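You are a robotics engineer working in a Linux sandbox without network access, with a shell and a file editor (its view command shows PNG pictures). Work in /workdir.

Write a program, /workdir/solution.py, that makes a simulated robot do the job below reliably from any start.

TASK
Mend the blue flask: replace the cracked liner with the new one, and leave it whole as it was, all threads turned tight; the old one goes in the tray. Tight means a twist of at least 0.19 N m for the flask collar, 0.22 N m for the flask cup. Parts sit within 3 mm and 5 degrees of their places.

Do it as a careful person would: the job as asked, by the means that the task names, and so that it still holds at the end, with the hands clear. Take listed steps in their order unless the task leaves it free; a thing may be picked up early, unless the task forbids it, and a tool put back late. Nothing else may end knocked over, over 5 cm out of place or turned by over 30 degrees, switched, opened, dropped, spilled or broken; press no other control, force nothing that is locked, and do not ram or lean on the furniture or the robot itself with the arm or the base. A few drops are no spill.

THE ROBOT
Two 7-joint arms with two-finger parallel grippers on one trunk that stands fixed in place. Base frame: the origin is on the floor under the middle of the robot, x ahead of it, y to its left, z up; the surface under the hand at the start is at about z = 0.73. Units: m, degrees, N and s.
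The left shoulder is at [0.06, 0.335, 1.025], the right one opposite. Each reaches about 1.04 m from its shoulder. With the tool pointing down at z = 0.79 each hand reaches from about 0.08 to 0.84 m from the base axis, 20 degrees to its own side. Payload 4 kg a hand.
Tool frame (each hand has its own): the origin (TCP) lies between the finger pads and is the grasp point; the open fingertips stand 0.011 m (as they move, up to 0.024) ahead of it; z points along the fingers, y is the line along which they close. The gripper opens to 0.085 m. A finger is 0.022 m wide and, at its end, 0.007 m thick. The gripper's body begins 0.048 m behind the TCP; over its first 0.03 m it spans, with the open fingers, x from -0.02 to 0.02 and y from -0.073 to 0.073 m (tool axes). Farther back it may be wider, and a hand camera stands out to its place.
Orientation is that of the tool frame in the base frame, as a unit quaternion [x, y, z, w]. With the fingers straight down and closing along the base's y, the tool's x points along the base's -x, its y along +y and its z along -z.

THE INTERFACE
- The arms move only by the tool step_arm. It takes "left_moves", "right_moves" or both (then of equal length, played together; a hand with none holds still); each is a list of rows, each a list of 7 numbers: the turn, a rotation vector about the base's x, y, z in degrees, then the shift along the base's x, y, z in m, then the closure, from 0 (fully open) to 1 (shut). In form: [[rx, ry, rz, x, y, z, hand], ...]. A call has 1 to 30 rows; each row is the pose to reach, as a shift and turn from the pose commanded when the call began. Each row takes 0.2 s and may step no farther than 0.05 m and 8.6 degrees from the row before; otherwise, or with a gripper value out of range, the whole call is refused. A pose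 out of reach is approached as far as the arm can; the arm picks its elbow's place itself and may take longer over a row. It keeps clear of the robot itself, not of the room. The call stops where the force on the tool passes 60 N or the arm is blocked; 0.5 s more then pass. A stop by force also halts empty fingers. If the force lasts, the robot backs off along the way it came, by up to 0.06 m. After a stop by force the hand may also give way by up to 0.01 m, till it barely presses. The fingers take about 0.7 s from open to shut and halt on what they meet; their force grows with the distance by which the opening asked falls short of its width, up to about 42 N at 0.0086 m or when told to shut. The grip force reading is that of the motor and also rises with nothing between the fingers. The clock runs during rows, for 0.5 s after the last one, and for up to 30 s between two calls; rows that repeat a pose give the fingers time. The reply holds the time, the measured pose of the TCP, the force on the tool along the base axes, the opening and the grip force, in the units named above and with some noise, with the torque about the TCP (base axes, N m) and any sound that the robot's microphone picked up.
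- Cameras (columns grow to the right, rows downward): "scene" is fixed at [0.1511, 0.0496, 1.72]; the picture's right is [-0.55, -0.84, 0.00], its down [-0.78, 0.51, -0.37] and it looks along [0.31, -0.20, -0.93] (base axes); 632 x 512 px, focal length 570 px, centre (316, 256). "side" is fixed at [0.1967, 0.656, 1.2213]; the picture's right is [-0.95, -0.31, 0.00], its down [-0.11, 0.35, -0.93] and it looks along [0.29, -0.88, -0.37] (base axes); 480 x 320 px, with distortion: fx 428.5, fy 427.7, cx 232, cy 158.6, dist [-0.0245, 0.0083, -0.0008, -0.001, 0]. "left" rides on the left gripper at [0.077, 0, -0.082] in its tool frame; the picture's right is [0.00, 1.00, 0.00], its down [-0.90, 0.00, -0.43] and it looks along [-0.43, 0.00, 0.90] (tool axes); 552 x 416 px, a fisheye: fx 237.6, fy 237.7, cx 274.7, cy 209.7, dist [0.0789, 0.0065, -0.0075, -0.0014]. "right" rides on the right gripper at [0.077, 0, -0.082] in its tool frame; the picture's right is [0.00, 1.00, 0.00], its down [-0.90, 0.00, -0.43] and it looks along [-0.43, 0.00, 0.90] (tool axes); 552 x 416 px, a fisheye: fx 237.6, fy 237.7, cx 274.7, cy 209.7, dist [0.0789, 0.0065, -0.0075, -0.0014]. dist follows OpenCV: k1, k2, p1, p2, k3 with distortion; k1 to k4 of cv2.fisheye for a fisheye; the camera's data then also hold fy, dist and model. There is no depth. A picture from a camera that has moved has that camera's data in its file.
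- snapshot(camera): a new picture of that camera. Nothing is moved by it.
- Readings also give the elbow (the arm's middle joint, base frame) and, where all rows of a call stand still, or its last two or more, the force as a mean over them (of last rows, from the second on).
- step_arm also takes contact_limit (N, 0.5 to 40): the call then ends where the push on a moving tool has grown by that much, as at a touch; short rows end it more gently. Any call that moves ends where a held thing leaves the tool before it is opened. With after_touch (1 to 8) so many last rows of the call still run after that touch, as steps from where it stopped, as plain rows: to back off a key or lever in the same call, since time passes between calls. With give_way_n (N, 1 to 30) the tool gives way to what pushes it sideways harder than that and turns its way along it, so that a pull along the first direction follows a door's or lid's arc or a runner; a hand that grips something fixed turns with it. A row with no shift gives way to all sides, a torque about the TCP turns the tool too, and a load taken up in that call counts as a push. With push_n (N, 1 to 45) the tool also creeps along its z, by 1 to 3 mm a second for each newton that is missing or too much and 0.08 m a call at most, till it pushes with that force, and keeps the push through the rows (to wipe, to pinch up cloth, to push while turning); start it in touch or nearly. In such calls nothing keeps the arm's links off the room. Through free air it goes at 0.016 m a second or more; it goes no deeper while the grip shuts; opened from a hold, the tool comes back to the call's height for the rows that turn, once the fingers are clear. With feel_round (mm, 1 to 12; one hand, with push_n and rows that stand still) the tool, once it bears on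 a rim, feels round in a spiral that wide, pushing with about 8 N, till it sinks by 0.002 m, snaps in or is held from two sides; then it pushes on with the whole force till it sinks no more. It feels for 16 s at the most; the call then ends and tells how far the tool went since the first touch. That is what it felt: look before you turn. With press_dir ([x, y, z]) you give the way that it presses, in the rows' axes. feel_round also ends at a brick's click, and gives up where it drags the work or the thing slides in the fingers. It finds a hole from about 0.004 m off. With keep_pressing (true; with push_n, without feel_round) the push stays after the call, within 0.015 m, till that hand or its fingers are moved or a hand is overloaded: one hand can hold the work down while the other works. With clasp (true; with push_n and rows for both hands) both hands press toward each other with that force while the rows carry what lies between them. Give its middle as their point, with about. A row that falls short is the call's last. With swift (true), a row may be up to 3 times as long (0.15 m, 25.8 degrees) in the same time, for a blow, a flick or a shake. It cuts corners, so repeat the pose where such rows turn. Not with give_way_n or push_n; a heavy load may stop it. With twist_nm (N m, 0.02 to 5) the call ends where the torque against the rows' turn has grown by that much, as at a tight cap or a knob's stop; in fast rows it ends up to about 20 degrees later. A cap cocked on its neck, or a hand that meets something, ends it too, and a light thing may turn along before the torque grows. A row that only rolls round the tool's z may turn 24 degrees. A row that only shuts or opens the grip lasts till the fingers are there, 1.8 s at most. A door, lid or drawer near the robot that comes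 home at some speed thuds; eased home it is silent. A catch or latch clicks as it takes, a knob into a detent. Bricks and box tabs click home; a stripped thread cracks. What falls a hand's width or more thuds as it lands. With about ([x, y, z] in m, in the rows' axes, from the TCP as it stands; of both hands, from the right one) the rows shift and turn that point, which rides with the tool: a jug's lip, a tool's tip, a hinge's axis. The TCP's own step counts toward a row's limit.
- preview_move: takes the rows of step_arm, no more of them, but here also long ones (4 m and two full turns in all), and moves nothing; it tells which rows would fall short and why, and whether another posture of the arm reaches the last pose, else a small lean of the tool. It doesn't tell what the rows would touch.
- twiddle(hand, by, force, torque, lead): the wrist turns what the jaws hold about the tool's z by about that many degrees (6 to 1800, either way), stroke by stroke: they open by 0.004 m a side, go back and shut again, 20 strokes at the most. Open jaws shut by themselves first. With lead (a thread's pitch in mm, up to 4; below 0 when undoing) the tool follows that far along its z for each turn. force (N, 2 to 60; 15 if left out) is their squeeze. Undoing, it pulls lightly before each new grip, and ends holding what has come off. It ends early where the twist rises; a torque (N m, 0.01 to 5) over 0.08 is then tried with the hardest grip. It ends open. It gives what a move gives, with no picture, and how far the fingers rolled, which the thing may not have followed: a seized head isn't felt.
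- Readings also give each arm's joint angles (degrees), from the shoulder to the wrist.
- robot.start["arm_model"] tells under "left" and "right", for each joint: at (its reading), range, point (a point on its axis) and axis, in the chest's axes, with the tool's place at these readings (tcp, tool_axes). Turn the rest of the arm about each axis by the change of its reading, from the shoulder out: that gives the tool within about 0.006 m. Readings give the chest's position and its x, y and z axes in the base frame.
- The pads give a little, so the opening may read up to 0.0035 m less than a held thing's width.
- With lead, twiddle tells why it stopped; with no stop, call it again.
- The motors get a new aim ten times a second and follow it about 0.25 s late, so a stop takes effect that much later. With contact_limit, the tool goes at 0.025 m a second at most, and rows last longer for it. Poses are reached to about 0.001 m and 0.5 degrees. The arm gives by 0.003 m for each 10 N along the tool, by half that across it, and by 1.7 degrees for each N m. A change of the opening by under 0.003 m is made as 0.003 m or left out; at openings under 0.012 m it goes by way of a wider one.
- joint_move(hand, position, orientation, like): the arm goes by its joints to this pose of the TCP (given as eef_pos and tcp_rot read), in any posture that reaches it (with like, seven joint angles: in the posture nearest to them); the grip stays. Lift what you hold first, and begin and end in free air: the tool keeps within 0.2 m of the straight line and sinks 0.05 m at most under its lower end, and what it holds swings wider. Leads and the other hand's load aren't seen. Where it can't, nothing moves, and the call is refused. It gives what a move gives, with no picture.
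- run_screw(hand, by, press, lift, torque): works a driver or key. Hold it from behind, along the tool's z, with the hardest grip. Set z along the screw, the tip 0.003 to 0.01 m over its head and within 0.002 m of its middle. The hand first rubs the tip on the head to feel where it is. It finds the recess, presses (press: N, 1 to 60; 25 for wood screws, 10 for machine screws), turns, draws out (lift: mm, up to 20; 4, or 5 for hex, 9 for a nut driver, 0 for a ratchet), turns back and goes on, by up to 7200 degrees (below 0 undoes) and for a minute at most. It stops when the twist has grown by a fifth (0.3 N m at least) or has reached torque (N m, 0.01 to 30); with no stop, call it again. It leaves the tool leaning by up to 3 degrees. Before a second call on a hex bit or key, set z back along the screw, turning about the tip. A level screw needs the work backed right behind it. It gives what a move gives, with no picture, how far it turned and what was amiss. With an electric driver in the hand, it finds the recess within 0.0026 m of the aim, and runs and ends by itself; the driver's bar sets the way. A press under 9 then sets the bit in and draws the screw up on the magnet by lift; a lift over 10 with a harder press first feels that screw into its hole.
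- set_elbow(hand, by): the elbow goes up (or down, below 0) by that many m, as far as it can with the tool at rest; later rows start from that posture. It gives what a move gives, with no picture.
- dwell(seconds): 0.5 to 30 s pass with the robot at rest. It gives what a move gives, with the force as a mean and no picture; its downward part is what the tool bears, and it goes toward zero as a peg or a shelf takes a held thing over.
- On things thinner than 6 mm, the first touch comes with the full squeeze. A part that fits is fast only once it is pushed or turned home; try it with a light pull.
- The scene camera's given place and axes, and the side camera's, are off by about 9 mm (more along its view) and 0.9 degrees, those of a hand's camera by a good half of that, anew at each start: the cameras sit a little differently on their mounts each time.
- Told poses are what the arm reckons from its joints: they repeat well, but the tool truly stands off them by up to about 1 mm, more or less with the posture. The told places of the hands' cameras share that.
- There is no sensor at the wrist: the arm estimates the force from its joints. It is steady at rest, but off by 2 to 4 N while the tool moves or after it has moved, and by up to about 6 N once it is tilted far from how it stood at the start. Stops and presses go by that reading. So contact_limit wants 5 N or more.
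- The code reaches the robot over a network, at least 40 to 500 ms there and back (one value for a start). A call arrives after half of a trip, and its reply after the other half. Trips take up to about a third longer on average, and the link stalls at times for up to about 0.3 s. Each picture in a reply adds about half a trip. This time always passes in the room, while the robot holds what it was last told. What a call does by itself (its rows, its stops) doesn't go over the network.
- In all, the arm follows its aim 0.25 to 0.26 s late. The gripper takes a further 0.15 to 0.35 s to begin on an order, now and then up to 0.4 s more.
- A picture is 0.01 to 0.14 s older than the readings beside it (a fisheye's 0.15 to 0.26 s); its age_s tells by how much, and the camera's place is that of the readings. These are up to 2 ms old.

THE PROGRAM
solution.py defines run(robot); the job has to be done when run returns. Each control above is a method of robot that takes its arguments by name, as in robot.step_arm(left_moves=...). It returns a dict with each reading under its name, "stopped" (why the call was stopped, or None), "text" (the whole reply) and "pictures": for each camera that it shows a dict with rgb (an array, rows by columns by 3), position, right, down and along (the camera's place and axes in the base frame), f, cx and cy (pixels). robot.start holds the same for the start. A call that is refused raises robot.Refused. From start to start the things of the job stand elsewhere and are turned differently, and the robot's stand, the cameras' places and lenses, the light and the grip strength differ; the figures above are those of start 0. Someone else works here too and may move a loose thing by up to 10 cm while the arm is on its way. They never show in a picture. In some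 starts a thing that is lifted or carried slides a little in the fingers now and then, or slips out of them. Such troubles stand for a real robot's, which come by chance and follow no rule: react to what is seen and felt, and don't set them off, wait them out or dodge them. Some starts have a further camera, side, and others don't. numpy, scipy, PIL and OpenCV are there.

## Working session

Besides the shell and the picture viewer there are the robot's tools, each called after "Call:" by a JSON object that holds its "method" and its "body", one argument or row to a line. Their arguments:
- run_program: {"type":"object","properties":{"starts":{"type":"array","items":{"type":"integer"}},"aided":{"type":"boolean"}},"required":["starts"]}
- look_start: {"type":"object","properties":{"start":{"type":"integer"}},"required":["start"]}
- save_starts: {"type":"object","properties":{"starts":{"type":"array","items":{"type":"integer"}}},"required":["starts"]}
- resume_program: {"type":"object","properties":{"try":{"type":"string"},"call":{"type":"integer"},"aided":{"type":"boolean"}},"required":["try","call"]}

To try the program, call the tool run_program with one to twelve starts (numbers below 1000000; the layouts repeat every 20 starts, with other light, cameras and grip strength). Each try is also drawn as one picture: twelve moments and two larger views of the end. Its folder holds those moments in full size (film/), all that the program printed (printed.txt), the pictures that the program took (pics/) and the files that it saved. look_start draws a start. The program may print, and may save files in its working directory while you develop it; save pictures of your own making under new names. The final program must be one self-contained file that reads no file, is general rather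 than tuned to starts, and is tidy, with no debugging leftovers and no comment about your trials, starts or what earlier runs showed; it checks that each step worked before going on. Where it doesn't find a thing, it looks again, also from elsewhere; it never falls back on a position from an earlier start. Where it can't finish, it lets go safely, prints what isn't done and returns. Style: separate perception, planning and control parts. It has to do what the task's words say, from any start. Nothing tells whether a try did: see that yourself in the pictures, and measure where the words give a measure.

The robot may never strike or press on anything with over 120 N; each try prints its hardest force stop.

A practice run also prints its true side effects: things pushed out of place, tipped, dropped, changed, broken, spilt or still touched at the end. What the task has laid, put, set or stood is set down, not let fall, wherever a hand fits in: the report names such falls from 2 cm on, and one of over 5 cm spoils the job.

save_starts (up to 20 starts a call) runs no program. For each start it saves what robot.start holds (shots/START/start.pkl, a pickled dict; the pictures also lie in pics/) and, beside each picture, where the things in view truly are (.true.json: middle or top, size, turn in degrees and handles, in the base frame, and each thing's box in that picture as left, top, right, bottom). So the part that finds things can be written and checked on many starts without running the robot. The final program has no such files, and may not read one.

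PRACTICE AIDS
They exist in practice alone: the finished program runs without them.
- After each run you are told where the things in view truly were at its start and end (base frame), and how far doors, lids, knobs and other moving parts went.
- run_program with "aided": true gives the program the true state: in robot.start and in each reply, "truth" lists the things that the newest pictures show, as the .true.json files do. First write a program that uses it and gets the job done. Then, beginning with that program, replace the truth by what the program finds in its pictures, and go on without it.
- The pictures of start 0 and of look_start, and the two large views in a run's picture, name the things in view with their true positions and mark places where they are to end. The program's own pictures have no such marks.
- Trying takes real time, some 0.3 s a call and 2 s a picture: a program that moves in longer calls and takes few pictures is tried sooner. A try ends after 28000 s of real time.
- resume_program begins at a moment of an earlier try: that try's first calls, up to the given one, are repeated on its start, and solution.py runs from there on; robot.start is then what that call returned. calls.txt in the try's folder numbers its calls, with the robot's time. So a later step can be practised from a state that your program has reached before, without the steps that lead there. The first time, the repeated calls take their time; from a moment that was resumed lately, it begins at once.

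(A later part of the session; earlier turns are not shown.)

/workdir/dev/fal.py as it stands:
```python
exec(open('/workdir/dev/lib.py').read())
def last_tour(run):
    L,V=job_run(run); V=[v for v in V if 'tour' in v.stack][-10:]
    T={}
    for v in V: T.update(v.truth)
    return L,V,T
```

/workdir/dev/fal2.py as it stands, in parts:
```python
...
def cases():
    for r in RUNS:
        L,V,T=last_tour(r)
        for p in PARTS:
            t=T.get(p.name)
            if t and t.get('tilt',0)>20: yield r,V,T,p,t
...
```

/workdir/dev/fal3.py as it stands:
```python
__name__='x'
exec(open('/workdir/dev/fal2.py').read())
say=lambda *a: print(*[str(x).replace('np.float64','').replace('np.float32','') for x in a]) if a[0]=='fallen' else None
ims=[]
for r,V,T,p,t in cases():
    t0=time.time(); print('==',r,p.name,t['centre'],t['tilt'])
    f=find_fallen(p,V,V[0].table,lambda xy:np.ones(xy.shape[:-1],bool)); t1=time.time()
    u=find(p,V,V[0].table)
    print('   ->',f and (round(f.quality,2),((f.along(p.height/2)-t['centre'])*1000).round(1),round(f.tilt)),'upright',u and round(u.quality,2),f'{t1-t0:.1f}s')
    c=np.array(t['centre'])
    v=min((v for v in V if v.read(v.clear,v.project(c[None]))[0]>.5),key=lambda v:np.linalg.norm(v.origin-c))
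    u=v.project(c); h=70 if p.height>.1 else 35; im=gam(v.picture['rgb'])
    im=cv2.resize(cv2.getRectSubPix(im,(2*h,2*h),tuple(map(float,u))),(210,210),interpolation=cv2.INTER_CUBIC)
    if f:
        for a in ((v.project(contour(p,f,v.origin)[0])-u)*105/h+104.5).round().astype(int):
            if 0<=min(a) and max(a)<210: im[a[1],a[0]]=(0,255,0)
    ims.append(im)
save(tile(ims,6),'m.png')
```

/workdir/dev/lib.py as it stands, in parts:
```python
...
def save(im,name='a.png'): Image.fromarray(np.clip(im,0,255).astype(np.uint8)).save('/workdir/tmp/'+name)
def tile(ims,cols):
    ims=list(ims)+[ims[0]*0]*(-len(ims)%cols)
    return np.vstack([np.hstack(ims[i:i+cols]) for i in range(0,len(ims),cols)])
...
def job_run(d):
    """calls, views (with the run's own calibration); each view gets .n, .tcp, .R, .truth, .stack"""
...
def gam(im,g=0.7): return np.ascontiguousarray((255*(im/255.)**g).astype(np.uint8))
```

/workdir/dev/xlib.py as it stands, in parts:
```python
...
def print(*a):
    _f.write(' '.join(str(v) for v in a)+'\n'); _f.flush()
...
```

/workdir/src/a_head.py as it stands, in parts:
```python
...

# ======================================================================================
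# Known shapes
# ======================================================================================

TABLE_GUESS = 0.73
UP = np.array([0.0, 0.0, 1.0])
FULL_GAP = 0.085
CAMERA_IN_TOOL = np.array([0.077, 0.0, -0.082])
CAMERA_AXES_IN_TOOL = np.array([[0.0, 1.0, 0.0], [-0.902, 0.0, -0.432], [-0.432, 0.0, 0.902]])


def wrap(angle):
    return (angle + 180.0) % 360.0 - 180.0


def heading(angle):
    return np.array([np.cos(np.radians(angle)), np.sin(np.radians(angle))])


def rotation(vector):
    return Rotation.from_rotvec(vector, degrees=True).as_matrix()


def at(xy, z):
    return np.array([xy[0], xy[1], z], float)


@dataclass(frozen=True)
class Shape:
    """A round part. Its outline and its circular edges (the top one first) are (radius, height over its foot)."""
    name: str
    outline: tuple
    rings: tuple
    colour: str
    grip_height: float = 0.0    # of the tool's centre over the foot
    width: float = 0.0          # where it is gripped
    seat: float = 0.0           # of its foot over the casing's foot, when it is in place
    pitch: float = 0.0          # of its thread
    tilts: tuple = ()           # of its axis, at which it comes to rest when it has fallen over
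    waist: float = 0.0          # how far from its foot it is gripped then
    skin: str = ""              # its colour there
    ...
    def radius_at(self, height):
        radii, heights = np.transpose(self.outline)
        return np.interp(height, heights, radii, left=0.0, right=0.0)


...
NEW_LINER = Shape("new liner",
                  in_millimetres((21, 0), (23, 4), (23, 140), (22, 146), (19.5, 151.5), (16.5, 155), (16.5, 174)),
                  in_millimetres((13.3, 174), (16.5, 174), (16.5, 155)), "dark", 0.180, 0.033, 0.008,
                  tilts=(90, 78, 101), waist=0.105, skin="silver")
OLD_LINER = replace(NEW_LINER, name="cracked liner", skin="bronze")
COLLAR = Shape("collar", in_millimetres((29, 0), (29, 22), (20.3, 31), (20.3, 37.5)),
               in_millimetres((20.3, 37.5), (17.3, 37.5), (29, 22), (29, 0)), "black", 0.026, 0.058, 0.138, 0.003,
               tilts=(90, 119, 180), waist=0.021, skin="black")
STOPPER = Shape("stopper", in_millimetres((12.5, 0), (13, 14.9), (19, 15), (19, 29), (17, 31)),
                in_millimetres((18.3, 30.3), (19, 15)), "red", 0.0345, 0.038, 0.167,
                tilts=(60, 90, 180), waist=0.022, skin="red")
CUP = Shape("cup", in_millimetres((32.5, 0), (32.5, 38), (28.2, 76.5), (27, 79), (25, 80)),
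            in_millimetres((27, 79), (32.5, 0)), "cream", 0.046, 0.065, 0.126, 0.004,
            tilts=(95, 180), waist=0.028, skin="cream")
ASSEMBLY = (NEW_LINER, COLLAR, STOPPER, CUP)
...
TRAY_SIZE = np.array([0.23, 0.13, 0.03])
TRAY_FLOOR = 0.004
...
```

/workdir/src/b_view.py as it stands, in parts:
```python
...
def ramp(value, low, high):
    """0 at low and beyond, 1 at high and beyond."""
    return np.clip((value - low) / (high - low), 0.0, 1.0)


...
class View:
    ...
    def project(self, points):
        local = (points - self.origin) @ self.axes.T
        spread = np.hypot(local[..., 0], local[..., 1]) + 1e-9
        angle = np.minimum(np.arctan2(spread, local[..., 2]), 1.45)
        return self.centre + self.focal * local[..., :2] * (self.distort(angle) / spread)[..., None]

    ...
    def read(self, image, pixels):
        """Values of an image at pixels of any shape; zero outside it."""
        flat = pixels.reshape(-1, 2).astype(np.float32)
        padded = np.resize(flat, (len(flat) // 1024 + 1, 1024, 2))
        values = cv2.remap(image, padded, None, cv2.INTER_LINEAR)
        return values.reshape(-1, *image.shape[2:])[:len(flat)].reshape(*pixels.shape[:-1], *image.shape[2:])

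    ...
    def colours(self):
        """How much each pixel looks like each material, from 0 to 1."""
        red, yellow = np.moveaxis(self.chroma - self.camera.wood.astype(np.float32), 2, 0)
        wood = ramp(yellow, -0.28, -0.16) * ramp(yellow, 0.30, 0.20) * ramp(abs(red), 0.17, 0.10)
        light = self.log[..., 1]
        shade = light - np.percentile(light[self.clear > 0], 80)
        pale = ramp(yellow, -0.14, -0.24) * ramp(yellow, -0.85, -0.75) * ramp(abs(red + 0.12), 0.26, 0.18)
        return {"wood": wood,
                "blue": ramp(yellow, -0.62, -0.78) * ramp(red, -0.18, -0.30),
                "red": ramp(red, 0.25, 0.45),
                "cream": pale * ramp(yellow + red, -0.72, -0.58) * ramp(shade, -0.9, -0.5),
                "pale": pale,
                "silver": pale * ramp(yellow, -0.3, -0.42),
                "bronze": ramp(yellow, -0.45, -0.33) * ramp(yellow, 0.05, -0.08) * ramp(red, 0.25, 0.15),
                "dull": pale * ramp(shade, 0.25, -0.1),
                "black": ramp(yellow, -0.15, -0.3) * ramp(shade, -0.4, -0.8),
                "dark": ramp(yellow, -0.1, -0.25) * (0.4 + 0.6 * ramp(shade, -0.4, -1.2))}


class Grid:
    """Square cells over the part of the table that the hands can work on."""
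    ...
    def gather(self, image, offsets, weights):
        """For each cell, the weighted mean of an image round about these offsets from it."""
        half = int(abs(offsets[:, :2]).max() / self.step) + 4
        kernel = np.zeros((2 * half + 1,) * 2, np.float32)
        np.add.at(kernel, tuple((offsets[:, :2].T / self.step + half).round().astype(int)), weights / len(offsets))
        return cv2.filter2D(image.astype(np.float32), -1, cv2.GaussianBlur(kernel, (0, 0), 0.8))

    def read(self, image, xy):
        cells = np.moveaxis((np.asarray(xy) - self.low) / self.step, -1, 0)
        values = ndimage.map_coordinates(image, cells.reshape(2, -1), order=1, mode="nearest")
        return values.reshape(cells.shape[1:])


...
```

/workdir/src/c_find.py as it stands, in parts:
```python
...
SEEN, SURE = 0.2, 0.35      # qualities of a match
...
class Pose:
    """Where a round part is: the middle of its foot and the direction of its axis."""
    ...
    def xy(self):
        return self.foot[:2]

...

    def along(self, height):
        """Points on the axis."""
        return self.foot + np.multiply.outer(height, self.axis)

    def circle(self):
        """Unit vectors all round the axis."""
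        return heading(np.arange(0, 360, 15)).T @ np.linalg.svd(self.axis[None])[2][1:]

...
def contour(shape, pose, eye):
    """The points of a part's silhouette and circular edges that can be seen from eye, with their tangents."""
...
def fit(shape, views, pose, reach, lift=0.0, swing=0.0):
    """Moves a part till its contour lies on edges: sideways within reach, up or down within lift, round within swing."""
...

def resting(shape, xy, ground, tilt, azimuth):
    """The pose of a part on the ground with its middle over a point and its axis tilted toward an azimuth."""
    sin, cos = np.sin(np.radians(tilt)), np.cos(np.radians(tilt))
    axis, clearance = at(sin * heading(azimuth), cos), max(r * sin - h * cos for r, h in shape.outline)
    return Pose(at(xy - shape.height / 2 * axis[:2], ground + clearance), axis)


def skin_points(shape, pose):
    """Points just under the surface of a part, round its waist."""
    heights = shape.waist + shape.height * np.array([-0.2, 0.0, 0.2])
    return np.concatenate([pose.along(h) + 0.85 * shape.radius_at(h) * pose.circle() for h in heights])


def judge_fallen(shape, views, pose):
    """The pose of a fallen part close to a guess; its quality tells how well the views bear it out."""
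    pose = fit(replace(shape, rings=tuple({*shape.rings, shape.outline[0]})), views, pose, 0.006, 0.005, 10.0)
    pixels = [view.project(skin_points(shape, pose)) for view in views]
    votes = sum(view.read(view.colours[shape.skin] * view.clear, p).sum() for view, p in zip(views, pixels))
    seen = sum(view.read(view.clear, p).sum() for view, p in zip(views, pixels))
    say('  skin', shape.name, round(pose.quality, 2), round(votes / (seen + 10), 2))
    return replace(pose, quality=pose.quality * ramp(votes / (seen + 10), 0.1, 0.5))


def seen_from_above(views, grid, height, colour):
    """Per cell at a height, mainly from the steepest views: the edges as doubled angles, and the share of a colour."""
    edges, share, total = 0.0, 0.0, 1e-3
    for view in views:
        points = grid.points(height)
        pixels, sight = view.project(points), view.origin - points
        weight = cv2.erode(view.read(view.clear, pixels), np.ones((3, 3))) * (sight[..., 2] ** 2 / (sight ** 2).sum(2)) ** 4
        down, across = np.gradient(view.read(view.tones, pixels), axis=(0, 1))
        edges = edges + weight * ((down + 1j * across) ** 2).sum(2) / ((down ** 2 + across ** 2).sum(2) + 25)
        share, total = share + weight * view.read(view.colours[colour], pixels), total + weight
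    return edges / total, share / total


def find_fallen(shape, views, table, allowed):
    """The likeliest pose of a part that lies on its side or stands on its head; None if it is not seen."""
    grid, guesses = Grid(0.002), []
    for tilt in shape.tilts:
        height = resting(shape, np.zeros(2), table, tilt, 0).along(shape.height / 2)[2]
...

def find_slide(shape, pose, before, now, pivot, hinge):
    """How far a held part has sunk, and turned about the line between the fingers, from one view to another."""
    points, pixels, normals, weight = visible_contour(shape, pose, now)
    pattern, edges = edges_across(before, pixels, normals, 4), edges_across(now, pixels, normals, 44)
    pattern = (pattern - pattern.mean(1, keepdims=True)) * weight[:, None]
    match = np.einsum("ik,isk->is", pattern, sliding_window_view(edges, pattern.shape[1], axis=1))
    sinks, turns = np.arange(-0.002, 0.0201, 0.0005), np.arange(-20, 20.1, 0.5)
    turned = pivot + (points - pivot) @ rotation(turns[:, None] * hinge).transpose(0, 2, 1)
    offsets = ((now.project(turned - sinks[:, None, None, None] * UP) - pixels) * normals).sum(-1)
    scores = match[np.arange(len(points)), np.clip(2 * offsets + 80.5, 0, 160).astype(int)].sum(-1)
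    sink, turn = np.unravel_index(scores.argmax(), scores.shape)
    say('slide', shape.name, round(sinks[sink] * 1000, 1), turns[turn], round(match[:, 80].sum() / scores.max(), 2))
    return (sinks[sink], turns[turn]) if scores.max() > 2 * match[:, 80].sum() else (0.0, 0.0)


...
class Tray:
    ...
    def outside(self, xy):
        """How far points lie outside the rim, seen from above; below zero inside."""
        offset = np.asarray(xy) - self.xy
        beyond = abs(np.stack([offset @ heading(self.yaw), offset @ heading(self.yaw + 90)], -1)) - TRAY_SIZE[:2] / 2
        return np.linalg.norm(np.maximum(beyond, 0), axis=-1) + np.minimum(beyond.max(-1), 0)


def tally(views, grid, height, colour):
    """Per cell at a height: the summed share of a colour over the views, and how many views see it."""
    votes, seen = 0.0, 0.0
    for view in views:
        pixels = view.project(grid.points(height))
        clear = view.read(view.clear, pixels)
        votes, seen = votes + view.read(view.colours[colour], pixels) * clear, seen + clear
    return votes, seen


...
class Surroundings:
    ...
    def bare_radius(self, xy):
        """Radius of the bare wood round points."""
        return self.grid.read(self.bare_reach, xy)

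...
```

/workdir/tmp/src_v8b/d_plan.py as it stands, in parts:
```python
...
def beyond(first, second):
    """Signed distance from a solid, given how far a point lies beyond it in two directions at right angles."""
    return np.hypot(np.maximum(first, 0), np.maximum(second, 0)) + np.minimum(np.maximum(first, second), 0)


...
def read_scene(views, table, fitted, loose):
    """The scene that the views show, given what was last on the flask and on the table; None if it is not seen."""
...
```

View /workdir/tmp/m.png

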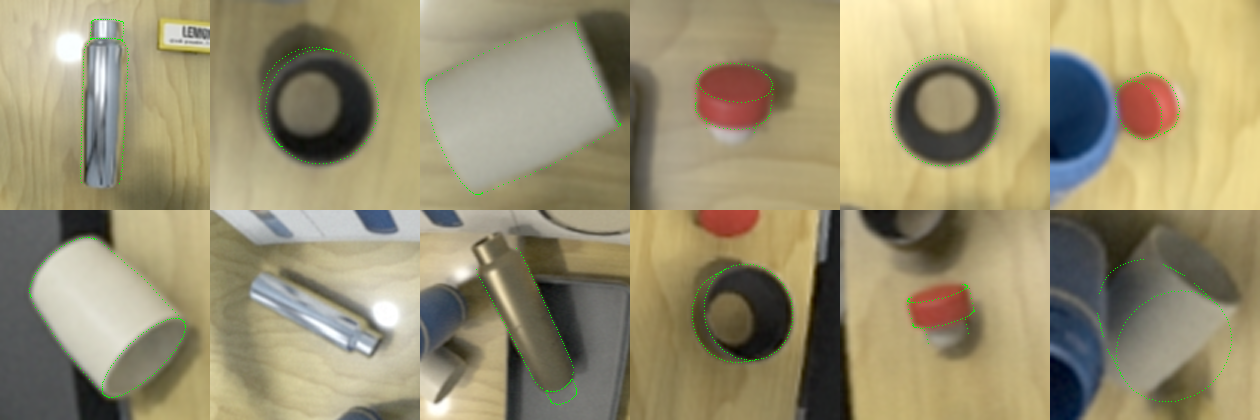

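```bash
cd /workdir && python - <<'E'
s=open('src/c_find.py').read()
a=s.index('def resting('); b=s.index('def find_slide(')
new='''def resting(shape, xy, ground, tilt, azimuth):
    """The pose of a part on the ground with its middle over a point and its axis tilted toward an azimuth."""
    sin, cos = np.sin(np.radians(tilt)), np.cos(np.radians(tilt))
    axis, lift = at(sin * heading(azimuth), cos), max(r * sin - h * cos for r, h in shape.outline)
    return Pose(at(xy - shape.height / 2 * axis[:2], ground + lift), axis)


def skin_points(shape, pose):
    """Points just under the surface of a part, round its waist."""
    heights = shape.waist + shape.height * np.array([-0.2, 0.0, 0.2])
    return np.concatenate([pose.along(h) + 0.85 * shape.radius_at(h) * pose.circle() for h in heights])


def judge_fallen(shape, views, pose):
    """The pose of a fallen part close to a guess; its quality tells how well the views bear it out."""
    pose = fit(replace(shape, rings=tuple({*shape.rings, shape.outline[0]})), views, pose, 0.006, 0.005, 10.0)
    pixels = [view.project(skin_points(shape, pose)) for view in views]
    votes = sum(view.read(view.colours[shape.skin] * view.clear, p).sum() for view, p in zip(views, pixels))
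    seen = sum(view.read(view.clear, p).sum() for view, p in zip(views, pixels))
    say('  skin', shape.name, round(pose.quality, 2), round(votes / (seen + 10), 2))
    return replace(pose, quality=pose.quality * ramp(votes / (seen + 10), 0.1, 0.5))


def seen_from_above(views, grid, height, colour):
    """Per cell at a height, mainly from the steepest views: the edges as doubled angles, and the share of a colour."""
    points, edges, share, total = grid.points(height), 0.0, 0.0, 1e-3
    for view in views:
        pixels, sight = view.project(points), view.origin - points
        steepness = sight[..., 2] / np.linalg.norm(sight, axis=2)
        weight = cv2.erode(view.read(view.clear, pixels), np.ones((3, 3))) * steepness ** 8
        down, across = np.gradient(view.read(view.tones, pixels), axis=(0, 1))
        edges = edges + weight * ((down + 1j * across) ** 2).sum(2) / ((down ** 2 + across ** 2).sum(2) + 25)
        share, total = share + weight * view.read(view.colours[colour], pixels), total + weight
    return edges / total, share / total


def guess_fallen(shape, views, grid, ground, tilt, allowed):
    """The few likeliest poses of a part that rests at a tilt, judged by its outline from above and its colour."""
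    azimuths = np.arange(0, 360 if 0 < tilt < 180 else 1, 10)
    poses, scores = [resting(shape, np.zeros(2), ground, tilt, azimuth) for azimuth in azimuths], []
    edges, colour = seen_from_above(views, grid, poses[0].along(shape.height / 2)[2], shape.skin)
    for pose in poses:
        points, tangents = contour(shape, pose, 2 * UP)
        normals = (tangents[:, 1] - 1j * tangents[:, 0]) ** 2
        outline = grid.gather(edges.real, points, normals.real) + grid.gather(edges.imag, points, normals.imag)
        scores.append(np.maximum(outline, 0) * grid.gather(colour, skin_points(shape, pose), 1.0))
    scores = np.array(scores) * allowed(grid.xy)
    peaks = (scores == ndimage.maximum_filter(scores, (9, 21, 21), mode="wrap")) & (scores > 0.5 * scores.max())
    say('guess', tilt, np.sort(scores[peaks])[::-1][:5])
    return [resting(shape, grid.xy[i, j], ground, tilt, azimuths[k])
            for k, i, j in np.argwhere(peaks)[np.argsort(-scores[peaks])[:4]]]


def find_fallen(shape, views, table, allowed):
    """The likeliest pose of a part that lies on its side or stands on its head; None if it is not seen."""
    grid = Grid(0.002)
    found = [judge_fallen(shape, views, pose)
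             for tilt in shape.tilts for pose in guess_fallen(shape, views, grid, table, tilt, allowed)]
    say('fallen', shape.name, [(round(p.quality, 2), p.along(shape.height / 2).round(3).tolist(), round(p.tilt), round(np.degrees(np.arctan2(p.axis[1], p.axis[0])))) for p in sorted(found, key=lambda p: -p.quality)[:4]])
    return max((pose for pose in found if pose.quality > SEEN), key=lambda pose: pose.quality, default=None)


'''
open('src/c_find.py','w').write(s[:a]+new+s[b:])
s=open('dev/fal3.py').read()
s=s.replace("f=find_fallen(p,V,V[0].table,lambda xy:np.ones(xy.shape[:-1],bool))","S=first_scene(r); t0=time.time(); f=find_fallen(p,V,V[0].table,lambda xy:S.surroundings.bare_radius(xy)>0)")
s=s.replace("ims=[]\n","""ims=[]
import functools
@functools.cache
def first_scene(r):
    L,V=job_run(r); return read_scene(V[:10],V[0].table,[OLD_LINER,COLLAR,STOPPER,CUP],{})
""")
open('dev/fal3.py','w').write(s)
E
python dev/fal3.py
```

```text
== 045_start4000 new liner [0.461, 0.233, 0.752] 89
fallen new liner [((0.28), [0.46, 0.233, 0.751], 90, 85), ((0.25), [0.465, 0.231, 0.762], 97, 89), ((0.23), [0.464, 0.213, 0.755], 88, -93), ((0.18), [0.828, 0.365, 0.756], 102, -3)]
   -> (np.float64(0.28), array([-1. ,  0. , -0.5]), 90) upright 0.32 9.0s
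== 045_start4000 collar [0.39, -0.174, 0.748] 180
fallen collar [((0.47), [0.39, -0.175, 0.747], 178, 0), ((0.35), [0.385, -0.175, 0.75], 131, -170), ((0.25), [0.393, -0.178, 0.752], 118, -55), ((0.23), [0.43, -0.246, 0.752], 93, 90)]
   -> (np.float64(0.47), array([ 0.1, -0.9, -0.5]), 178) upright 0.21 6.4s
== 045_start4000 cup [0.492, -0.165, 0.763] 97
fallen cup [((0.53), [0.492, -0.166, 0.763], 95, -60), ((0.37), [0.491, -0.162, 0.76], 81, 113), ((0.21), [0.484, -0.179, 0.763], 92, -154), ((0.21), [0.508, -0.165, 0.761], 96, 33)]
   -> (np.float64(0.53), array([ 0. , -0.8,  0.2]), 95) upright None 3.5s
== 045_start4001 stopper [0.558, -0.171, 0.747] 60
fallen stopper [((0.38), [0.557, -0.17, 0.747], 63, -6), ((0.31), [0.555, -0.169, 0.747], 75, -7), ((0.3), [0.559, -0.17, 0.747], 178, -135), ((0.26), [0.566, -0.171, 0.75], 99, 172)]
   -> (np.float64(0.38), array([-1.1,  1. ,  0.4]), 63) upright 0.25 4.3s
== 045_start4010 collar [0.456, 0.155, 0.748] 180
fallen collar [((0.45), [0.456, 0.154, 0.749], 178, -90), ((0.29), [0.452, 0.152, 0.752], 132, -164), ((0.26), [0.46, 0.154, 0.753], 134, 8), ((0.16), [0.393, -0.202, 0.755], 131, -167)]
   -> (np.float64(0.45), array([ 0. , -1.2,  0.6]), 178) upright None 5.6s
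== 045_start4010 stopper [0.312, 0.016, 0.747] 60
fallen stopper [((0.33), [0.313, 0.015, 0.747], 65, 37), ((0.24), [0.314, 0.017, 0.748], 174, -135), ((0.23), [0.315, 0.018, 0.744], 86, -137), ((0.21), [0.317, 0.019, 0.75], 94, 30)]
   -> (np.float64(0.33), array([ 0.9, -0.9,  0.4]), 65) upright 0.27 3.7s
== 045_start4010 cup [0.201, -0.073, 0.762] 97
fallen cup [((0.58), [0.2, -0.072, 0.762], 95, 130), ((0.41), [0.201, -0.076, 0.759], 78, -53), ((0.17), [0.207, -0.054, 0.761], 101, -150), ((0.15), [0.196, -0.06, 0.768], 98, 33)]
   -> (np.float64(0.58), array([-1.2,  1.2, -0.5]), 95) upright None 2.8s
== 045_start4015 new liner [0.526, 0.018, 0.752] 91
fallen new liner [((0.23), [0.538, 0.031, 0.765], 95, 66), ((0.19), [0.184, 0.414, 0.755], 84, 85), ((0.19), [0.183, 0.376, 0.755], 87, 88), ((0.16), [0.186, 0.415, 0.753], 95, -90)]
   -> (np.float64(0.23), array([11.8, 13.1, 12.6]), 95) upright None 7.0s
== 045_start4019 cracked liner [0.496, -0.148, 0.774] 77
fallen cracked liner [((0.21), [0.477, -0.157, 0.769], 102, -155), ((0.19), [0.507, -0.143, 0.777], 77, 25), ((0.19), [0.496, -0.148, 0.771], 89, -154), ((0.16), [0.234, 0.384, 0.749], 88, -90)]
   -> (np.float64(0.21), array([-18.9,  -9.1,  -4.6]), 102) upright 0.34 7.0s
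== 045_start4019 collar [0.252, 0.06, 0.748] 180
fallen collar [((0.42), [0.25, 0.06, 0.747], 178, 45), ((0.34), [0.245, 0.059, 0.752], 125, -168), ((0.17), [0.327, -0.151, 0.752], 122, 136), ((0.17), [0.329, -0.152, 0.741], 175, 56)]
   -> (np.float64(0.42), array([-2.1,  0. , -1.4]), 178) upright 0.21 5.1s
== 045_start4019 stopper [0.267, -0.011, 0.747] 60
fallen stopper [((0.33), [0.266, -0.012, 0.747], 64, 92), ((0.27), [0.262, -0.01, 0.746], 176, -135), ((0.23), [0.266, -0.007, 0.751], 95, 105), ((0.22), [0.264, -0.005, 0.749], 94, -80)]
   -> (np.float64(0.33), array([-1. , -1. ,  0.4]), 64) upright 0.29 3.4s
== 045_start4019 cup [0.42, -0.022, 0.763] 97
fallen cup [((0.39), [0.419, -0.023, 0.763], 96, 63), ((0.21), [0.42, -0.019, 0.767], 167, 34), ((0.16), [0.429, -0.03, 0.767], 92, -32), ((0.12), [0.468, 0.426, 0.763], 91, 90)]
   -> (np.float64(0.39), array([-1. , -0.9, -0.5]), 96) upright None 3.1s
```

View /workdir/tmp/m.png

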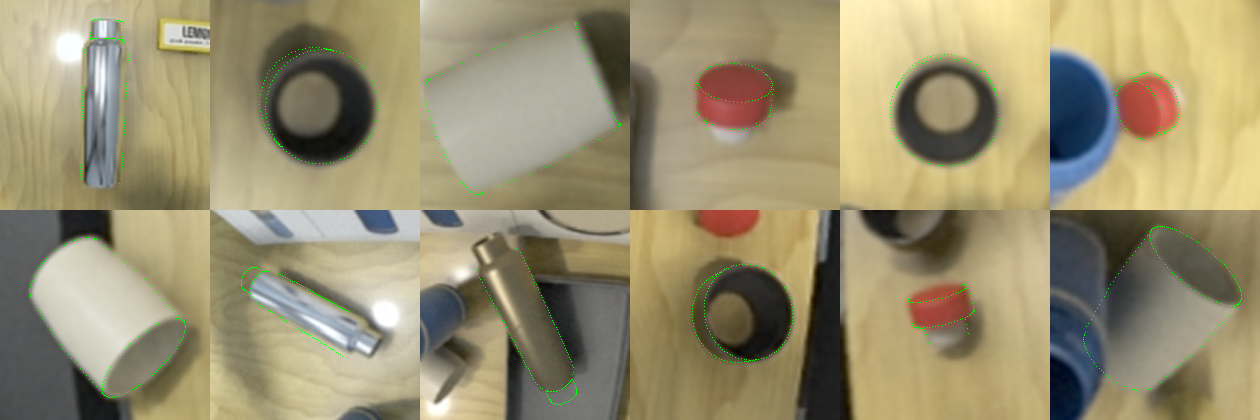

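```bash
cd /workdir && tail -3 runs/045_start4005/calls.txt; python - <<'E'
exec(open('/workdir/dev/fal.py').read())
rows=[]
for r,p,c in (('045_start4000',NEW_LINER,(.461,.233,.752)),('045_start4015',NEW_LINER,(.526,.018,.752)),('045_start4019',OLD_LINER,(.496,-.148,.774)),('045_start4007',OLD_LINER,(.339,-.183,.774))):
    L,V,T=last_tour(r); c=np.array(c); g=Grid(0.001,c[:2]-.12,c[:2]+.1195)
    e,col=seen_from_above(V,g,c[2],p.skin)
    for v in V:
        for k in range(3): v.colours[k]=v.picture['rgb'][...,k].astype(np.float32)
    rgb=np.dstack([seen_from_above(V,g,c[2],k)[1] for k in range(3)])
    w=seen_from_above(V,g,c[2],'wood')[1]
    rows+=[gam(rgb)]+[np.dstack([x*255]*3) for x in (col,w,abs(e)*1.5)]
save(tile([x[:240,:240] for x in rows],4),'m.png')
E
```

```text
265 544.3 s snapshot
266 544.7 s snapshot
267 547.1 s step_arm
```

View /workdir/tmp/m.png

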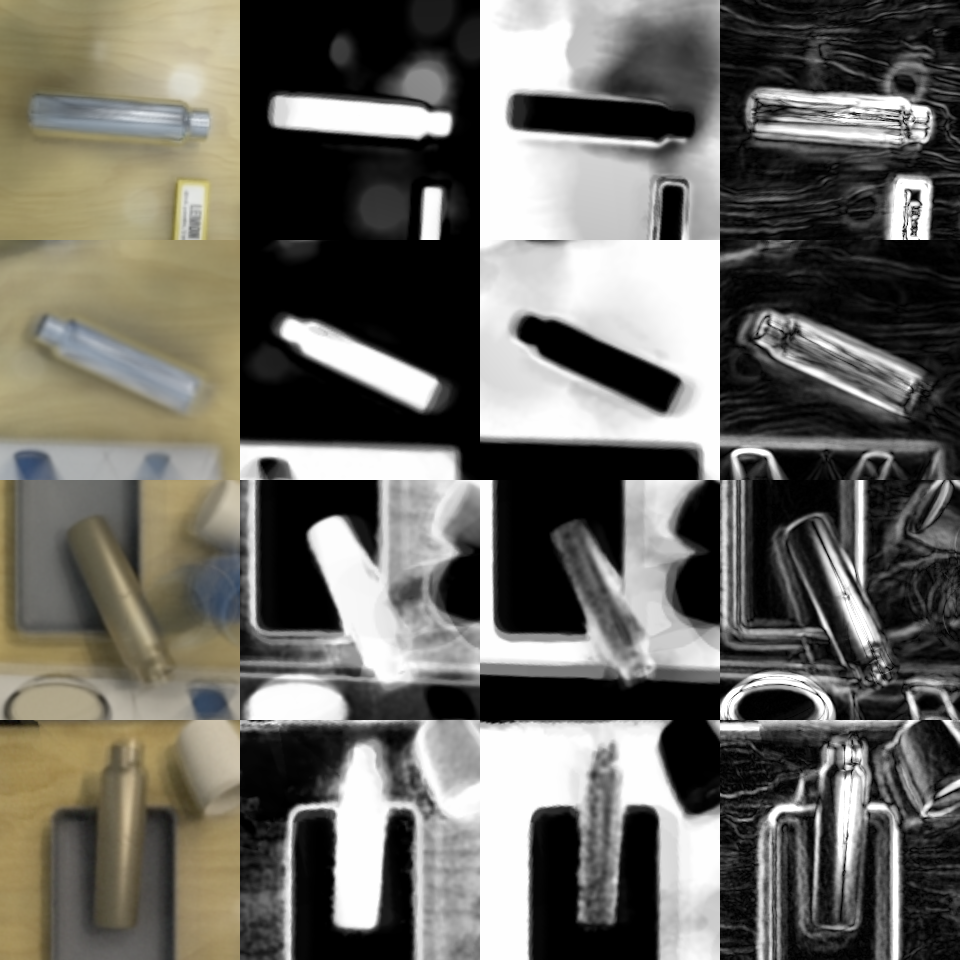

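```bash
cd /workdir && cp tmp/src_v8b/c_find.py src/c_find.py && cp tmp/src_v8b/b_view.py src/b_view.py && python - <<'E'
def sub(f,a,b):
    s=open(f).read(); assert s.count(a)==1,(f,a,s.count(a)); open(f,'w').write(s.replace(a,b))
A='src/a_head.py'; B='src/b_view.py'; C='src/c_find.py'
sub(A,'tilts=(90, 78, 101)','tilts=(90,)')
sub(A,'tilts=(95, 180)','tilts=(96, 180)')
sub(B,'''                "pale": pale,
''','''                "pale": pale,
                "silver": pale * ramp(yellow, -0.3, -0.42),
                "bronze": ramp(yellow, -0.42, -0.32) * ramp(yellow, -0.04, -0.14) * ramp(red, 0.25, 0.15),
''')
sub(C,'''    def circle(self):''','''    def along(self, height):
        """Points on the axis."""
        return self.foot + np.multiply.outer(height, self.axis)

    def circle(self):''')
sub(C,'''def tally(''','''def tally(''')
sub(C,'''        return np.linalg.norm(np.maximum(beyond, 0), axis=-1) + np.minimum(beyond.max(-1), 0)
''','''        return np.linalg.norm(np.maximum(beyond, 0), axis=-1) + np.minimum(beyond.max(-1), 0)

    def relief(self, xy):
        """How high its rim or floor is over the table at these points."""
        outside = self.outside(xy)
        return np.select([outside > 0, outside > -0.006], [0.0, TRAY_SIZE[2]], TRAY_FLOOR)
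''')
open(C,'a').write('''

# ======================================================================================
# Perception: parts that have fallen over
# ======================================================================================

def resting(shape, xy, tilt, azimuth, floor):
    """The pose of a part with its middle over a point, tilted toward an azimuth, on ground of height floor(xy)."""
    sin, cos = np.sin(np.radians(tilt)), np.cos(np.radians(tilt))
    axis, under = at(sin * heading(azimuth), cos), at(cos * heading(azimuth), -sin)
    pose, heights = Pose(at(xy, 0.0) - shape.height / 2 * axis, axis), np.linspace(0, shape.height, 60)
    belly = pose.along(heights) + shape.radius_at(heights)[:, None] * under
    return Pose(pose.foot + (floor(belly[:, :2]) - belly[:, 2]).max() * UP, axis)


def settled(shape, xy, tilt, azimuth, floor):
    """As resting, but a long part takes the slant at which it lies lowest, as it does across the tray's rim."""
    slants = np.arange(-20, 21) if shape.height > 0.1 and tilt else [0]
    return min((resting(shape, xy, tilt + slant, azimuth, floor) for slant in slants),
               key=lambda pose: pose.along(shape.height / 2)[2])


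def colour_from_above(views, grid, height, colour):
    """Per cell at a height, the share of a colour; the steepest views count most."""
    points, share, total = grid.points(height), 0.0, 1e-3
    for view in views:
        pixels, sight = view.project(points), view.origin - points
        weight = view.read(view.clear, pixels) * (sight[..., 2] / np.linalg.norm(sight, axis=2)) ** 8
        share, total = share + weight * view.read(view.colours[colour], pixels), total + weight
    return (share / total).astype(np.float32)


def stencil(shape, pose, step):
    """A filter that sets what lies within a part's outline from above against what lies just round it."""
    half, fine = int((shape.height + shape.radius) / 2 / step) + 8, 4
    inside = np.zeros(((2 * half + 1) * fine,) * 2, np.float32)
    for ends in zip(shape.outline, shape.outline[1:]):
        points = np.vstack([pose.along(height) + 0.88 * radius * pose.circle() for radius, height in ends])
        cv2.fillConvexPoly(inside, cv2.convexHull(((points[:, 1::-1] / step + half + 0.5) * fine).astype(np.int32)), 1)
    around = (ndimage.distance_transform_edt(1 - inside) < 0.008 / step * fine) - inside
    return cv2.resize(inside / inside.mean() - around / around.mean(), None, fx=1 / fine, fy=1 / fine,
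                      interpolation=cv2.INTER_AREA) / (2 * half + 1) ** 2


def find_fallen(shape, views, grid, table, floor, allowed):
    """The likeliest pose of a part that lies on its side or stands on its head; None if it is not seen."""
    guesses, allowed = [], allowed(grid.xy)
    for tilt in shape.tilts:
        poses = {azimuth: resting(shape, np.zeros(2), tilt, azimuth, lambda xy: table)
                 for azimuth in np.arange(0, 360 if 0 < tilt < 180 else 1, 5 if shape.height > 0.05 else 10)}
        colour = colour_from_above(views, grid, poses[0].along(shape.height / 2)[2], shape.skin)
        for azimuth, pose in poses.items():
            contrast = cv2.filter2D(colour, -1, stencil(shape, pose, grid.step)) * allowed
            guesses.append((contrast.max(), grid.xy.reshape(-1, 2)[contrast.argmax()], tilt, azimuth))
    best, found = max(guess[0] for guess in guesses), []
    for contrast, *guess in guesses:
        if contrast > 0.7 * best:
            pose = fit(replace(shape, rings=tuple({*shape.rings, shape.outline[0]})), views, settled(shape, *guess, floor), 0.006)
            found.append((pose, contrast, guess))
    return found
''')
E
cat > dev/fal3.py <<'E'
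__name__='x'
exec(open('/workdir/dev/fal2.py').read())
say=lambda *a: None
import functools
@functools.cache
def first_scene(r):
    L,V=job_run(r); return read_scene(V[:10],V[0].table,[OLD_LINER,COLLAR,STOPPER,CUP],{})
def more():
    yield from cases()
    for r,p,c,t in (('045_start4007',OLD_LINER,(.339,-.183,.774),77),('045_start4007',CUP,(0.259,-0.086,0.763),97),('045_start4005',CUP,(0.488,-0.037,0.763),97),('045_start4005',STOPPER,(0.395,-0.088,0.745),180)):
        L,V,T=last_tour(r); yield r,V,T,p,{'centre':c,'tilt':t}
for r,V,T,p,t in more():
    S=first_scene(r); t0=time.time()
    F=find_fallen(p,V,Grid(0.002),S.table,lambda xy:S.table+S.tray.relief(xy),lambda xy:S.surroundings.bare_radius(xy)>0)
    print('==',r,p.name,t['tilt'],len(F),f'{time.time()-t0:.1f}s')
    def show(x):
        f,c,g=x; return f"q{f.quality:.2f} c{c:.2f} t{np.degrees(np.arccos(f.axis[2])):.0f} a{g[2]} {((f.along(p.height/2)-t['centre'])*1000).round().astype(int)} d{np.linalg.norm(f.along(p.height/2)[:2]-g[0])*1000:.0f}"
    for name,key in (('c',lambda x:-x[1]),('qc',lambda x:-x[0].quality*x[1])):
        G=sorted(F,key=key); other=[x for x in G if x[0].axis@G[0][0].axis<0.5]
        print('  ',name,show(G[0]),'|',other and show(other[0]))
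E
python dev/fal3.py
```

```text
== 045_start4000 new liner 89 6 1.7s
   c q0.28 c0.72 t90 a85 [-1  0  2] d2 | q0.22 c0.69 t90 a265 [0 0 2] d3
   qc q0.28 c0.72 t90 a85 [-1  0  2] d2 | q0.22 c0.69 t90 a265 [0 0 2] d3
== 045_start4000 collar 180 73 5.7s
   c q0.19 c0.46 t119 a90 [ 0  2 10] d0 | q0.22 c0.46 t119 a310 [ 3 -2 10] d2
   qc q0.28 c0.44 t119 a250 [-1 -2 10] d3 | q0.26 c0.45 t119 a180 [-3  0 10] d2
== 045_start4000 cup 97 73 5.6s
   c q0.24 c0.50 t96 a130 [-3  6  0] d9 | q0.17 c0.46 t96 a35 [19 -5  0] d7
   qc q0.56 c0.45 t96 a300 [0 0 0] d6 | q0.25 c0.47 t96 a115 [-3  5  0] d7
== 045_start4001 stopper 60 73 4.5s
   c q0.19 c0.75 t60 a270 [0 3 3] d4 | q0.24 c0.74 t60 a90 [ 0 -1  3] d4
   qc q0.35 c0.63 t60 a0 [0 0 3] d1 | q0.30 c0.69 t180 a0 [1 1 0] d3
== 045_start4010 collar 180 69 5.4s
   c q0.27 c0.60 t119 a90 [ 1  1 10] d1 | q0.18 c0.59 t119 a350 [ 3 -2 10] d1
   qc q0.29 c0.59 t119 a100 [ 0  1 10] d0 | q0.25 c0.58 t119 a170 [-2 -2 10] d1
== 045_start4010 stopper 60 73 4.6s
   c q0.18 c0.66 t60 a130 [8 1 3] d2 | q0.22 c0.65 t60 a300 [2 3 3] d1
   qc q0.30 c0.59 t60 a40 [ 2 -1  3] d1 | q0.26 c0.60 t180 a0 [2 2 0] d2
== 045_start4010 cup 97 73 5.4s
   c q0.14 c0.44 t96 a25 [-11  13   1] d4 | q0.10 c0.44 t96 a290 [-16   6   1] d2
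   qc q0.25 c0.40 t96 a120 [-6 -1  1] d10 | q0.20 c0.39 t96 a310 [-6 -4  1] d11
== 045_start4015 new liner 91 6 1.6s
   c q0.32 c0.78 t90 a245 [-1  0  1] d4 | q0.24 c0.74 t90 a65 [0 2 1] d2
   qc q0.32 c0.78 t90 a245 [-1  0  1] d4 | q0.24 c0.74 t90 a65 [0 2 1] d2
== 045_start4019 cracked liner 77 16 2.3s
   c q0.20 c0.43 t77 a20 [ 0 -1  2] d5 | q0.16 c0.40 t104 a200 [-18  -8  -3] d4
   qc q0.32 c0.41 t77 a25 [0 0 1] d5 | q0.22 c0.39 t103 a205 [-19  -9  -3] d1
== 045_start4019 collar 180 73 5.3s
   c q0.15 c0.52 t90 a200 [-9 -3 11] d3 | q0.21 c0.50 t119 a100 [0 3 9] d6
   qc q0.29 c0.48 t119 a200 [-5 -1  9] d3 | q0.26 c0.49 t119 a130 [-3  2  9] d5
== 045_start4019 stopper 60 73 4.4s
   c q0.24 c0.65 t60 a10 [-6  5  2] d1 | q0.17 c0.64 t60 a190 [-1  5  2] d0
   qc q0.35 c0.55 t60 a90 [-1  0  2] d4 | q0.24 c0.65 t60 a10 [-6  5  2] d1
== 045_start4019 cup 97 69 5.0s
   c q0.36 c0.46 t96 a60 [-1 -1 -1] d9 | q0.16 c0.46 t96 a235 [ 2  5 -1] d6
   qc q0.36 c0.46 t96 a60 [-1 -1 -1] d9 | q0.18 c0.45 t96 a230 [-4 -5 -1] d9
== 045_start4007 cracked liner 77 12 2.1s
   c q0.20 c0.49 t78 a180 [ 0 -3  3] d1 | q0.17 c0.45 t105 a0 [-1 -1  1] d4
   qc q0.30 c0.47 t78 a175 [0 1 3] d1 | q0.21 c0.45 t105 a355 [-1  0  1] d5
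== 045_start4007 cup 97 73 5.0s
   c q0.15 c0.51 t96 a10 [-12  -3   0] d5 | q0.15 c0.49 t96 a190 [-14  -2   0] d6
   qc q0.22 c0.44 t96 a205 [-13  -7   0] d1 | q0.20 c0.45 t96 a30 [-8 -5  0] d6
== 045_start4005 cup 97 73 5.9s
   c q0.22 c0.46 t96 a145 [-1  6 -2] d7 | q0.13 c0.46 t96 a60 [-9 15 -2] d6
   qc q0.51 c0.42 t96 a315 [ 2  3 -2] d7 | q0.23 c0.44 t96 a125 [ 0  7 -2] d6
== 045_start4005 stopper 180 71 4.5s
   c q0.17 c0.10 t90 a150 [ 9 -6  3] d6 | q0.17 c0.10 t90 a240 [ 6 13  3] d6
   qc q0.23 c0.10 t60 a130 [5 4 3] d7 | q0.22 c0.09 t60 a40 [ 3 -5  3] d6
```

```bash
cd /workdir && sed -i 's/if contrast > 0.7 \* best:/if contrast > 0.55 * best:/; s/views, settled(shape, \*guess, floor), 0.006)/views, settled(shape, *guess, floor), 0.012)/' src/c_find.py && sed -i "s/(('c',lambda x:-x\[1\]),('qc'/(('q',lambda x:-x[0].quality),('qc'/" dev/fal3.py && python dev/fal3.py; python - <<'E'
exec(open('/workdir/dev/fal.py').read())
ims=[]
for r,ks in (('045_start4005',(1,3,7)),('045_start4007',(1,3,7))):
    L,V,T=last_tour(r)
    ims+=[V[k].picture['rgb'][20:330,30:530] for k in ks]
save(tile(ims,3),'m.png')
E
```

```text
== 045_start4000 new liner 89 14 2.2s
   q q0.28 c0.72 t90 a85 [-1  0  2] d2 | q0.24 c0.69 t90 a265 [5 0 2] d8
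   qc q0.28 c0.72 t90 a85 [-1  0  2] d2 | q0.24 c0.69 t90 a265 [5 0 2] d8
== 045_start4000 collar 180 73 5.7s
   q q0.28 c0.44 t119 a250 [-1 -2 10] d2 | q0.26 c0.45 t119 a180 [-2  0 10] d3
   qc q0.28 c0.44 t119 a250 [-1 -2 10] d2 | q0.26 c0.45 t119 a180 [-2  0 10] d3
== 045_start4000 cup 97 73 5.7s
   q q0.56 c0.45 t96 a300 [0 0 0] d7 | q0.25 c0.47 t96 a115 [-3  5  0] d7
   qc q0.56 c0.45 t96 a300 [0 0 0] d7 | q0.25 c0.47 t96 a115 [-3  5  0] d7
== 045_start4001 stopper 60 73 4.7s
   q q0.35 c0.63 t60 a350 [-1  2  3] d1 | q0.30 c0.69 t180 a0 [1 1 0] d3
   qc q0.35 c0.63 t60 a350 [-1  2  3] d1 | q0.30 c0.69 t180 a0 [1 1 0] d3
== 045_start4010 collar 180 73 5.5s
   q q0.29 c0.59 t119 a100 [ 0  1 10] d0 | q0.25 c0.58 t119 a170 [-2 -2 10] d1
   qc q0.29 c0.59 t119 a100 [ 0  1 10] d0 | q0.25 c0.58 t119 a170 [-2 -2 10] d1
== 045_start4010 stopper 60 73 4.5s
   q q0.30 c0.59 t60 a40 [ 2 -1  3] d1 | q0.26 c0.60 t180 a0 [2 2 0] d2
   qc q0.30 c0.59 t60 a40 [ 2 -1  3] d1 | q0.26 c0.60 t180 a0 [2 2 0] d2
== 045_start4010 cup 97 73 5.2s
   q q0.60 c0.39 t96 a130 [1 1 1] d16 | q0.23 c0.39 t96 a320 [ 3 -3  1] d17
   qc q0.60 c0.39 t96 a130 [1 1 1] d16 | q0.23 c0.39 t96 a320 [ 3 -3  1] d17
== 045_start4015 new liner 91 14 2.3s
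   q q0.32 c0.78 t90 a245 [-1  1  1] d5 | q0.24 c0.74 t90 a65 [-2 -2  1] d5
   qc q0.32 c0.78 t90 a245 [-1  1  1] d5 | q0.24 c0.74 t90 a65 [-2 -2  1] d5
== 045_start4019 cracked liner 77 43 4.0s
   q q0.32 c0.41 t77 a25 [0 0 1] d5 | q0.22 c0.39 t103 a205 [-18  -9  -3] d2
   qc q0.32 c0.41 t77 a25 [0 0 1] d5 | q0.22 c0.39 t103 a205 [-18  -9  -3] d2
== 045_start4019 collar 180 73 5.6s
   q q0.29 c0.48 t119 a200 [-5 -1  9] d3 | q0.26 c0.49 t119 a130 [-3  2  9] d6
   qc q0.29 c0.48 t119 a200 [-5 -1  9] d3 | q0.26 c0.49 t119 a130 [-3  2  9] d6
== 045_start4019 stopper 60 73 4.5s
   q q0.35 c0.55 t60 a90 [-1  0  2] d4 | q0.27 c0.55 t180 a0 [-4  2 -1] d5
   qc q0.35 c0.55 t60 a90 [-1  0  2] d4 | q0.24 c0.65 t60 a10 [-6  4  2] d1
== 045_start4019 cup 97 73 5.3s
   q q0.37 c0.46 t96 a60 [ 0 -1 -1] d9 | q0.20 c0.46 t96 a235 [-4 -5 -1] d11
   qc q0.37 c0.46 t96 a60 [ 0 -1 -1] d9 | q0.20 c0.46 t96 a235 [-4 -5 -1] d11
== 045_start4007 cracked liner 77 27 3.0s
   q q0.30 c0.47 t78 a175 [0 0 3] d1 | q0.23 c0.45 t105 a355 [-4  0  1] d8
   qc q0.30 c0.47 t78 a175 [0 0 3] d1 | q0.23 c0.45 t105 a355 [-4  0  1] d8
== 045_start4007 cup 97 73 5.1s
   q q0.55 c0.44 t96 a205 [0 0 0] d14 | q0.27 c0.47 t96 a35 [4 1 0] d15
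   qc q0.55 c0.44 t96 a205 [0 0 0] d14 | q0.26 c0.50 t96 a15 [3 2 0] d17
== 045_start4005 cup 97 73 6.0s
   q q0.51 c0.42 t96 a315 [ 2  4 -2] d8 | q0.23 c0.44 t96 a125 [-1  7 -2] d7
   qc q0.51 c0.42 t96 a315 [ 2  4 -2] d8 | q0.23 c0.44 t96 a125 [-1  7 -2] d7
== 045_start4005 stopper 180 73 4.4s
   q q0.40 c0.09 t180 a0 [0 1 0] d14 | q0.23 c0.09 t60 a110 [6 3 3] d8
   qc q0.40 c0.09 t180 a0 [0 1 0] d14 | q0.23 c0.10 t60 a130 [6 4 3] d7
```

View /workdir/tmp/m.png

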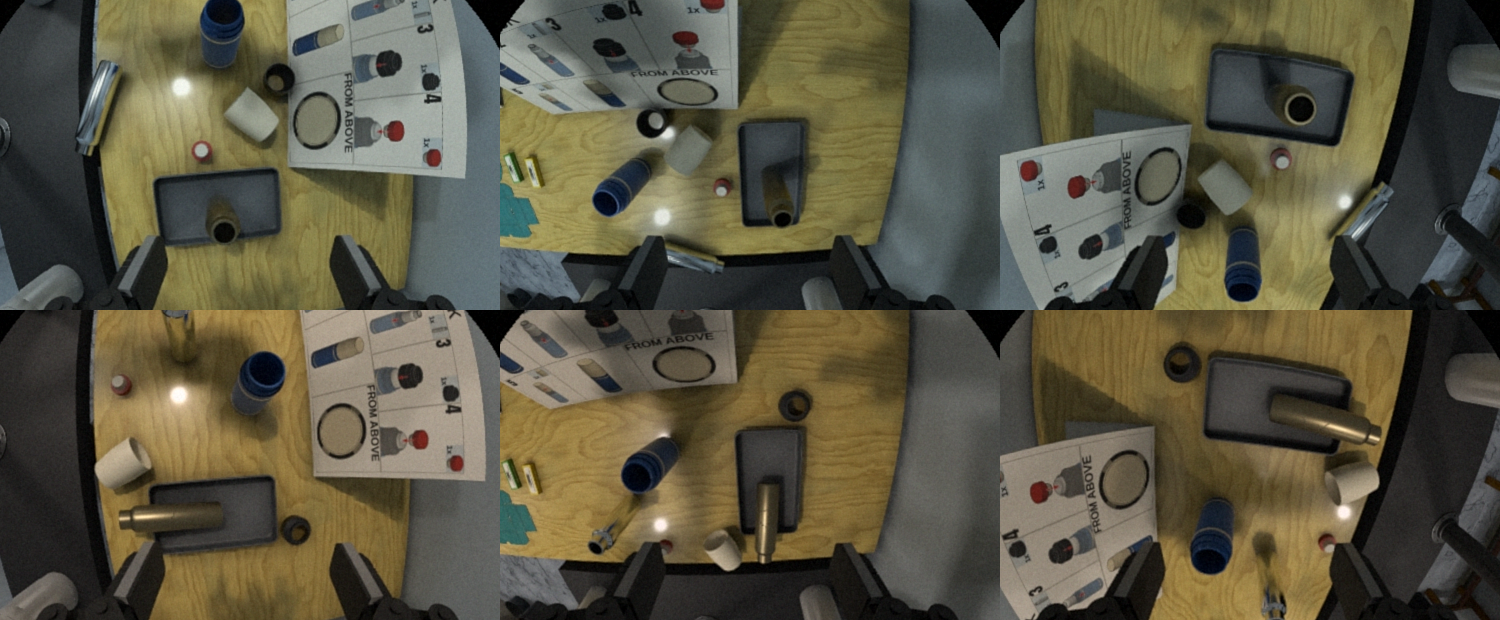

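```bash
cd /workdir && python - <<'E'
src=open('dev/fal3.py').read().split('for r,V,T,p,t in more()')[0]
exec(src)
ims=[]
for r,V,T,p,t in more():
    if p is not COLLAR: continue
    S=first_scene(r); c=np.array(t['centre'])
    F=find_fallen(p,V,Grid(0.002),S.table,lambda xy:S.table+S.tray.relief(xy),lambda xy:S.surroundings.bare_radius(xy)>0)
    print([(round(f.quality,2),round(k,2),g,c) for f,k,g in F if g[1]==180])
    g=Grid(0.002,(.15,-.35),(.7,.35)); col=colour_from_above(V,g,c[2],'black')
    con=cv2.filter2D(col,-1,stencil(p,resting(p,np.zeros(2),180,0,lambda xy:.73),.002))
    ims+=[np.dstack([x*255]*3) for x in (col,con*1.5)]
save(tile(ims,2),'m.png')
E
```

```text
[(np.float64(0.15), np.float32(0.41), [array([ 0.42, -0.25]), 180, np.int64(0)], array([ 0.39, -0.17,  0.75]))]
[(np.float64(0.09), np.float32(0.44), [array([ 0.47, -0.03]), 180, np.int64(0)], array([0.46, 0.15, 0.75]))]
[(np.float64(0.12), np.float32(0.41), [array([ 0.32, -0.15]), 180, np.int64(0)], array([0.25, 0.06, 0.75]))]
```

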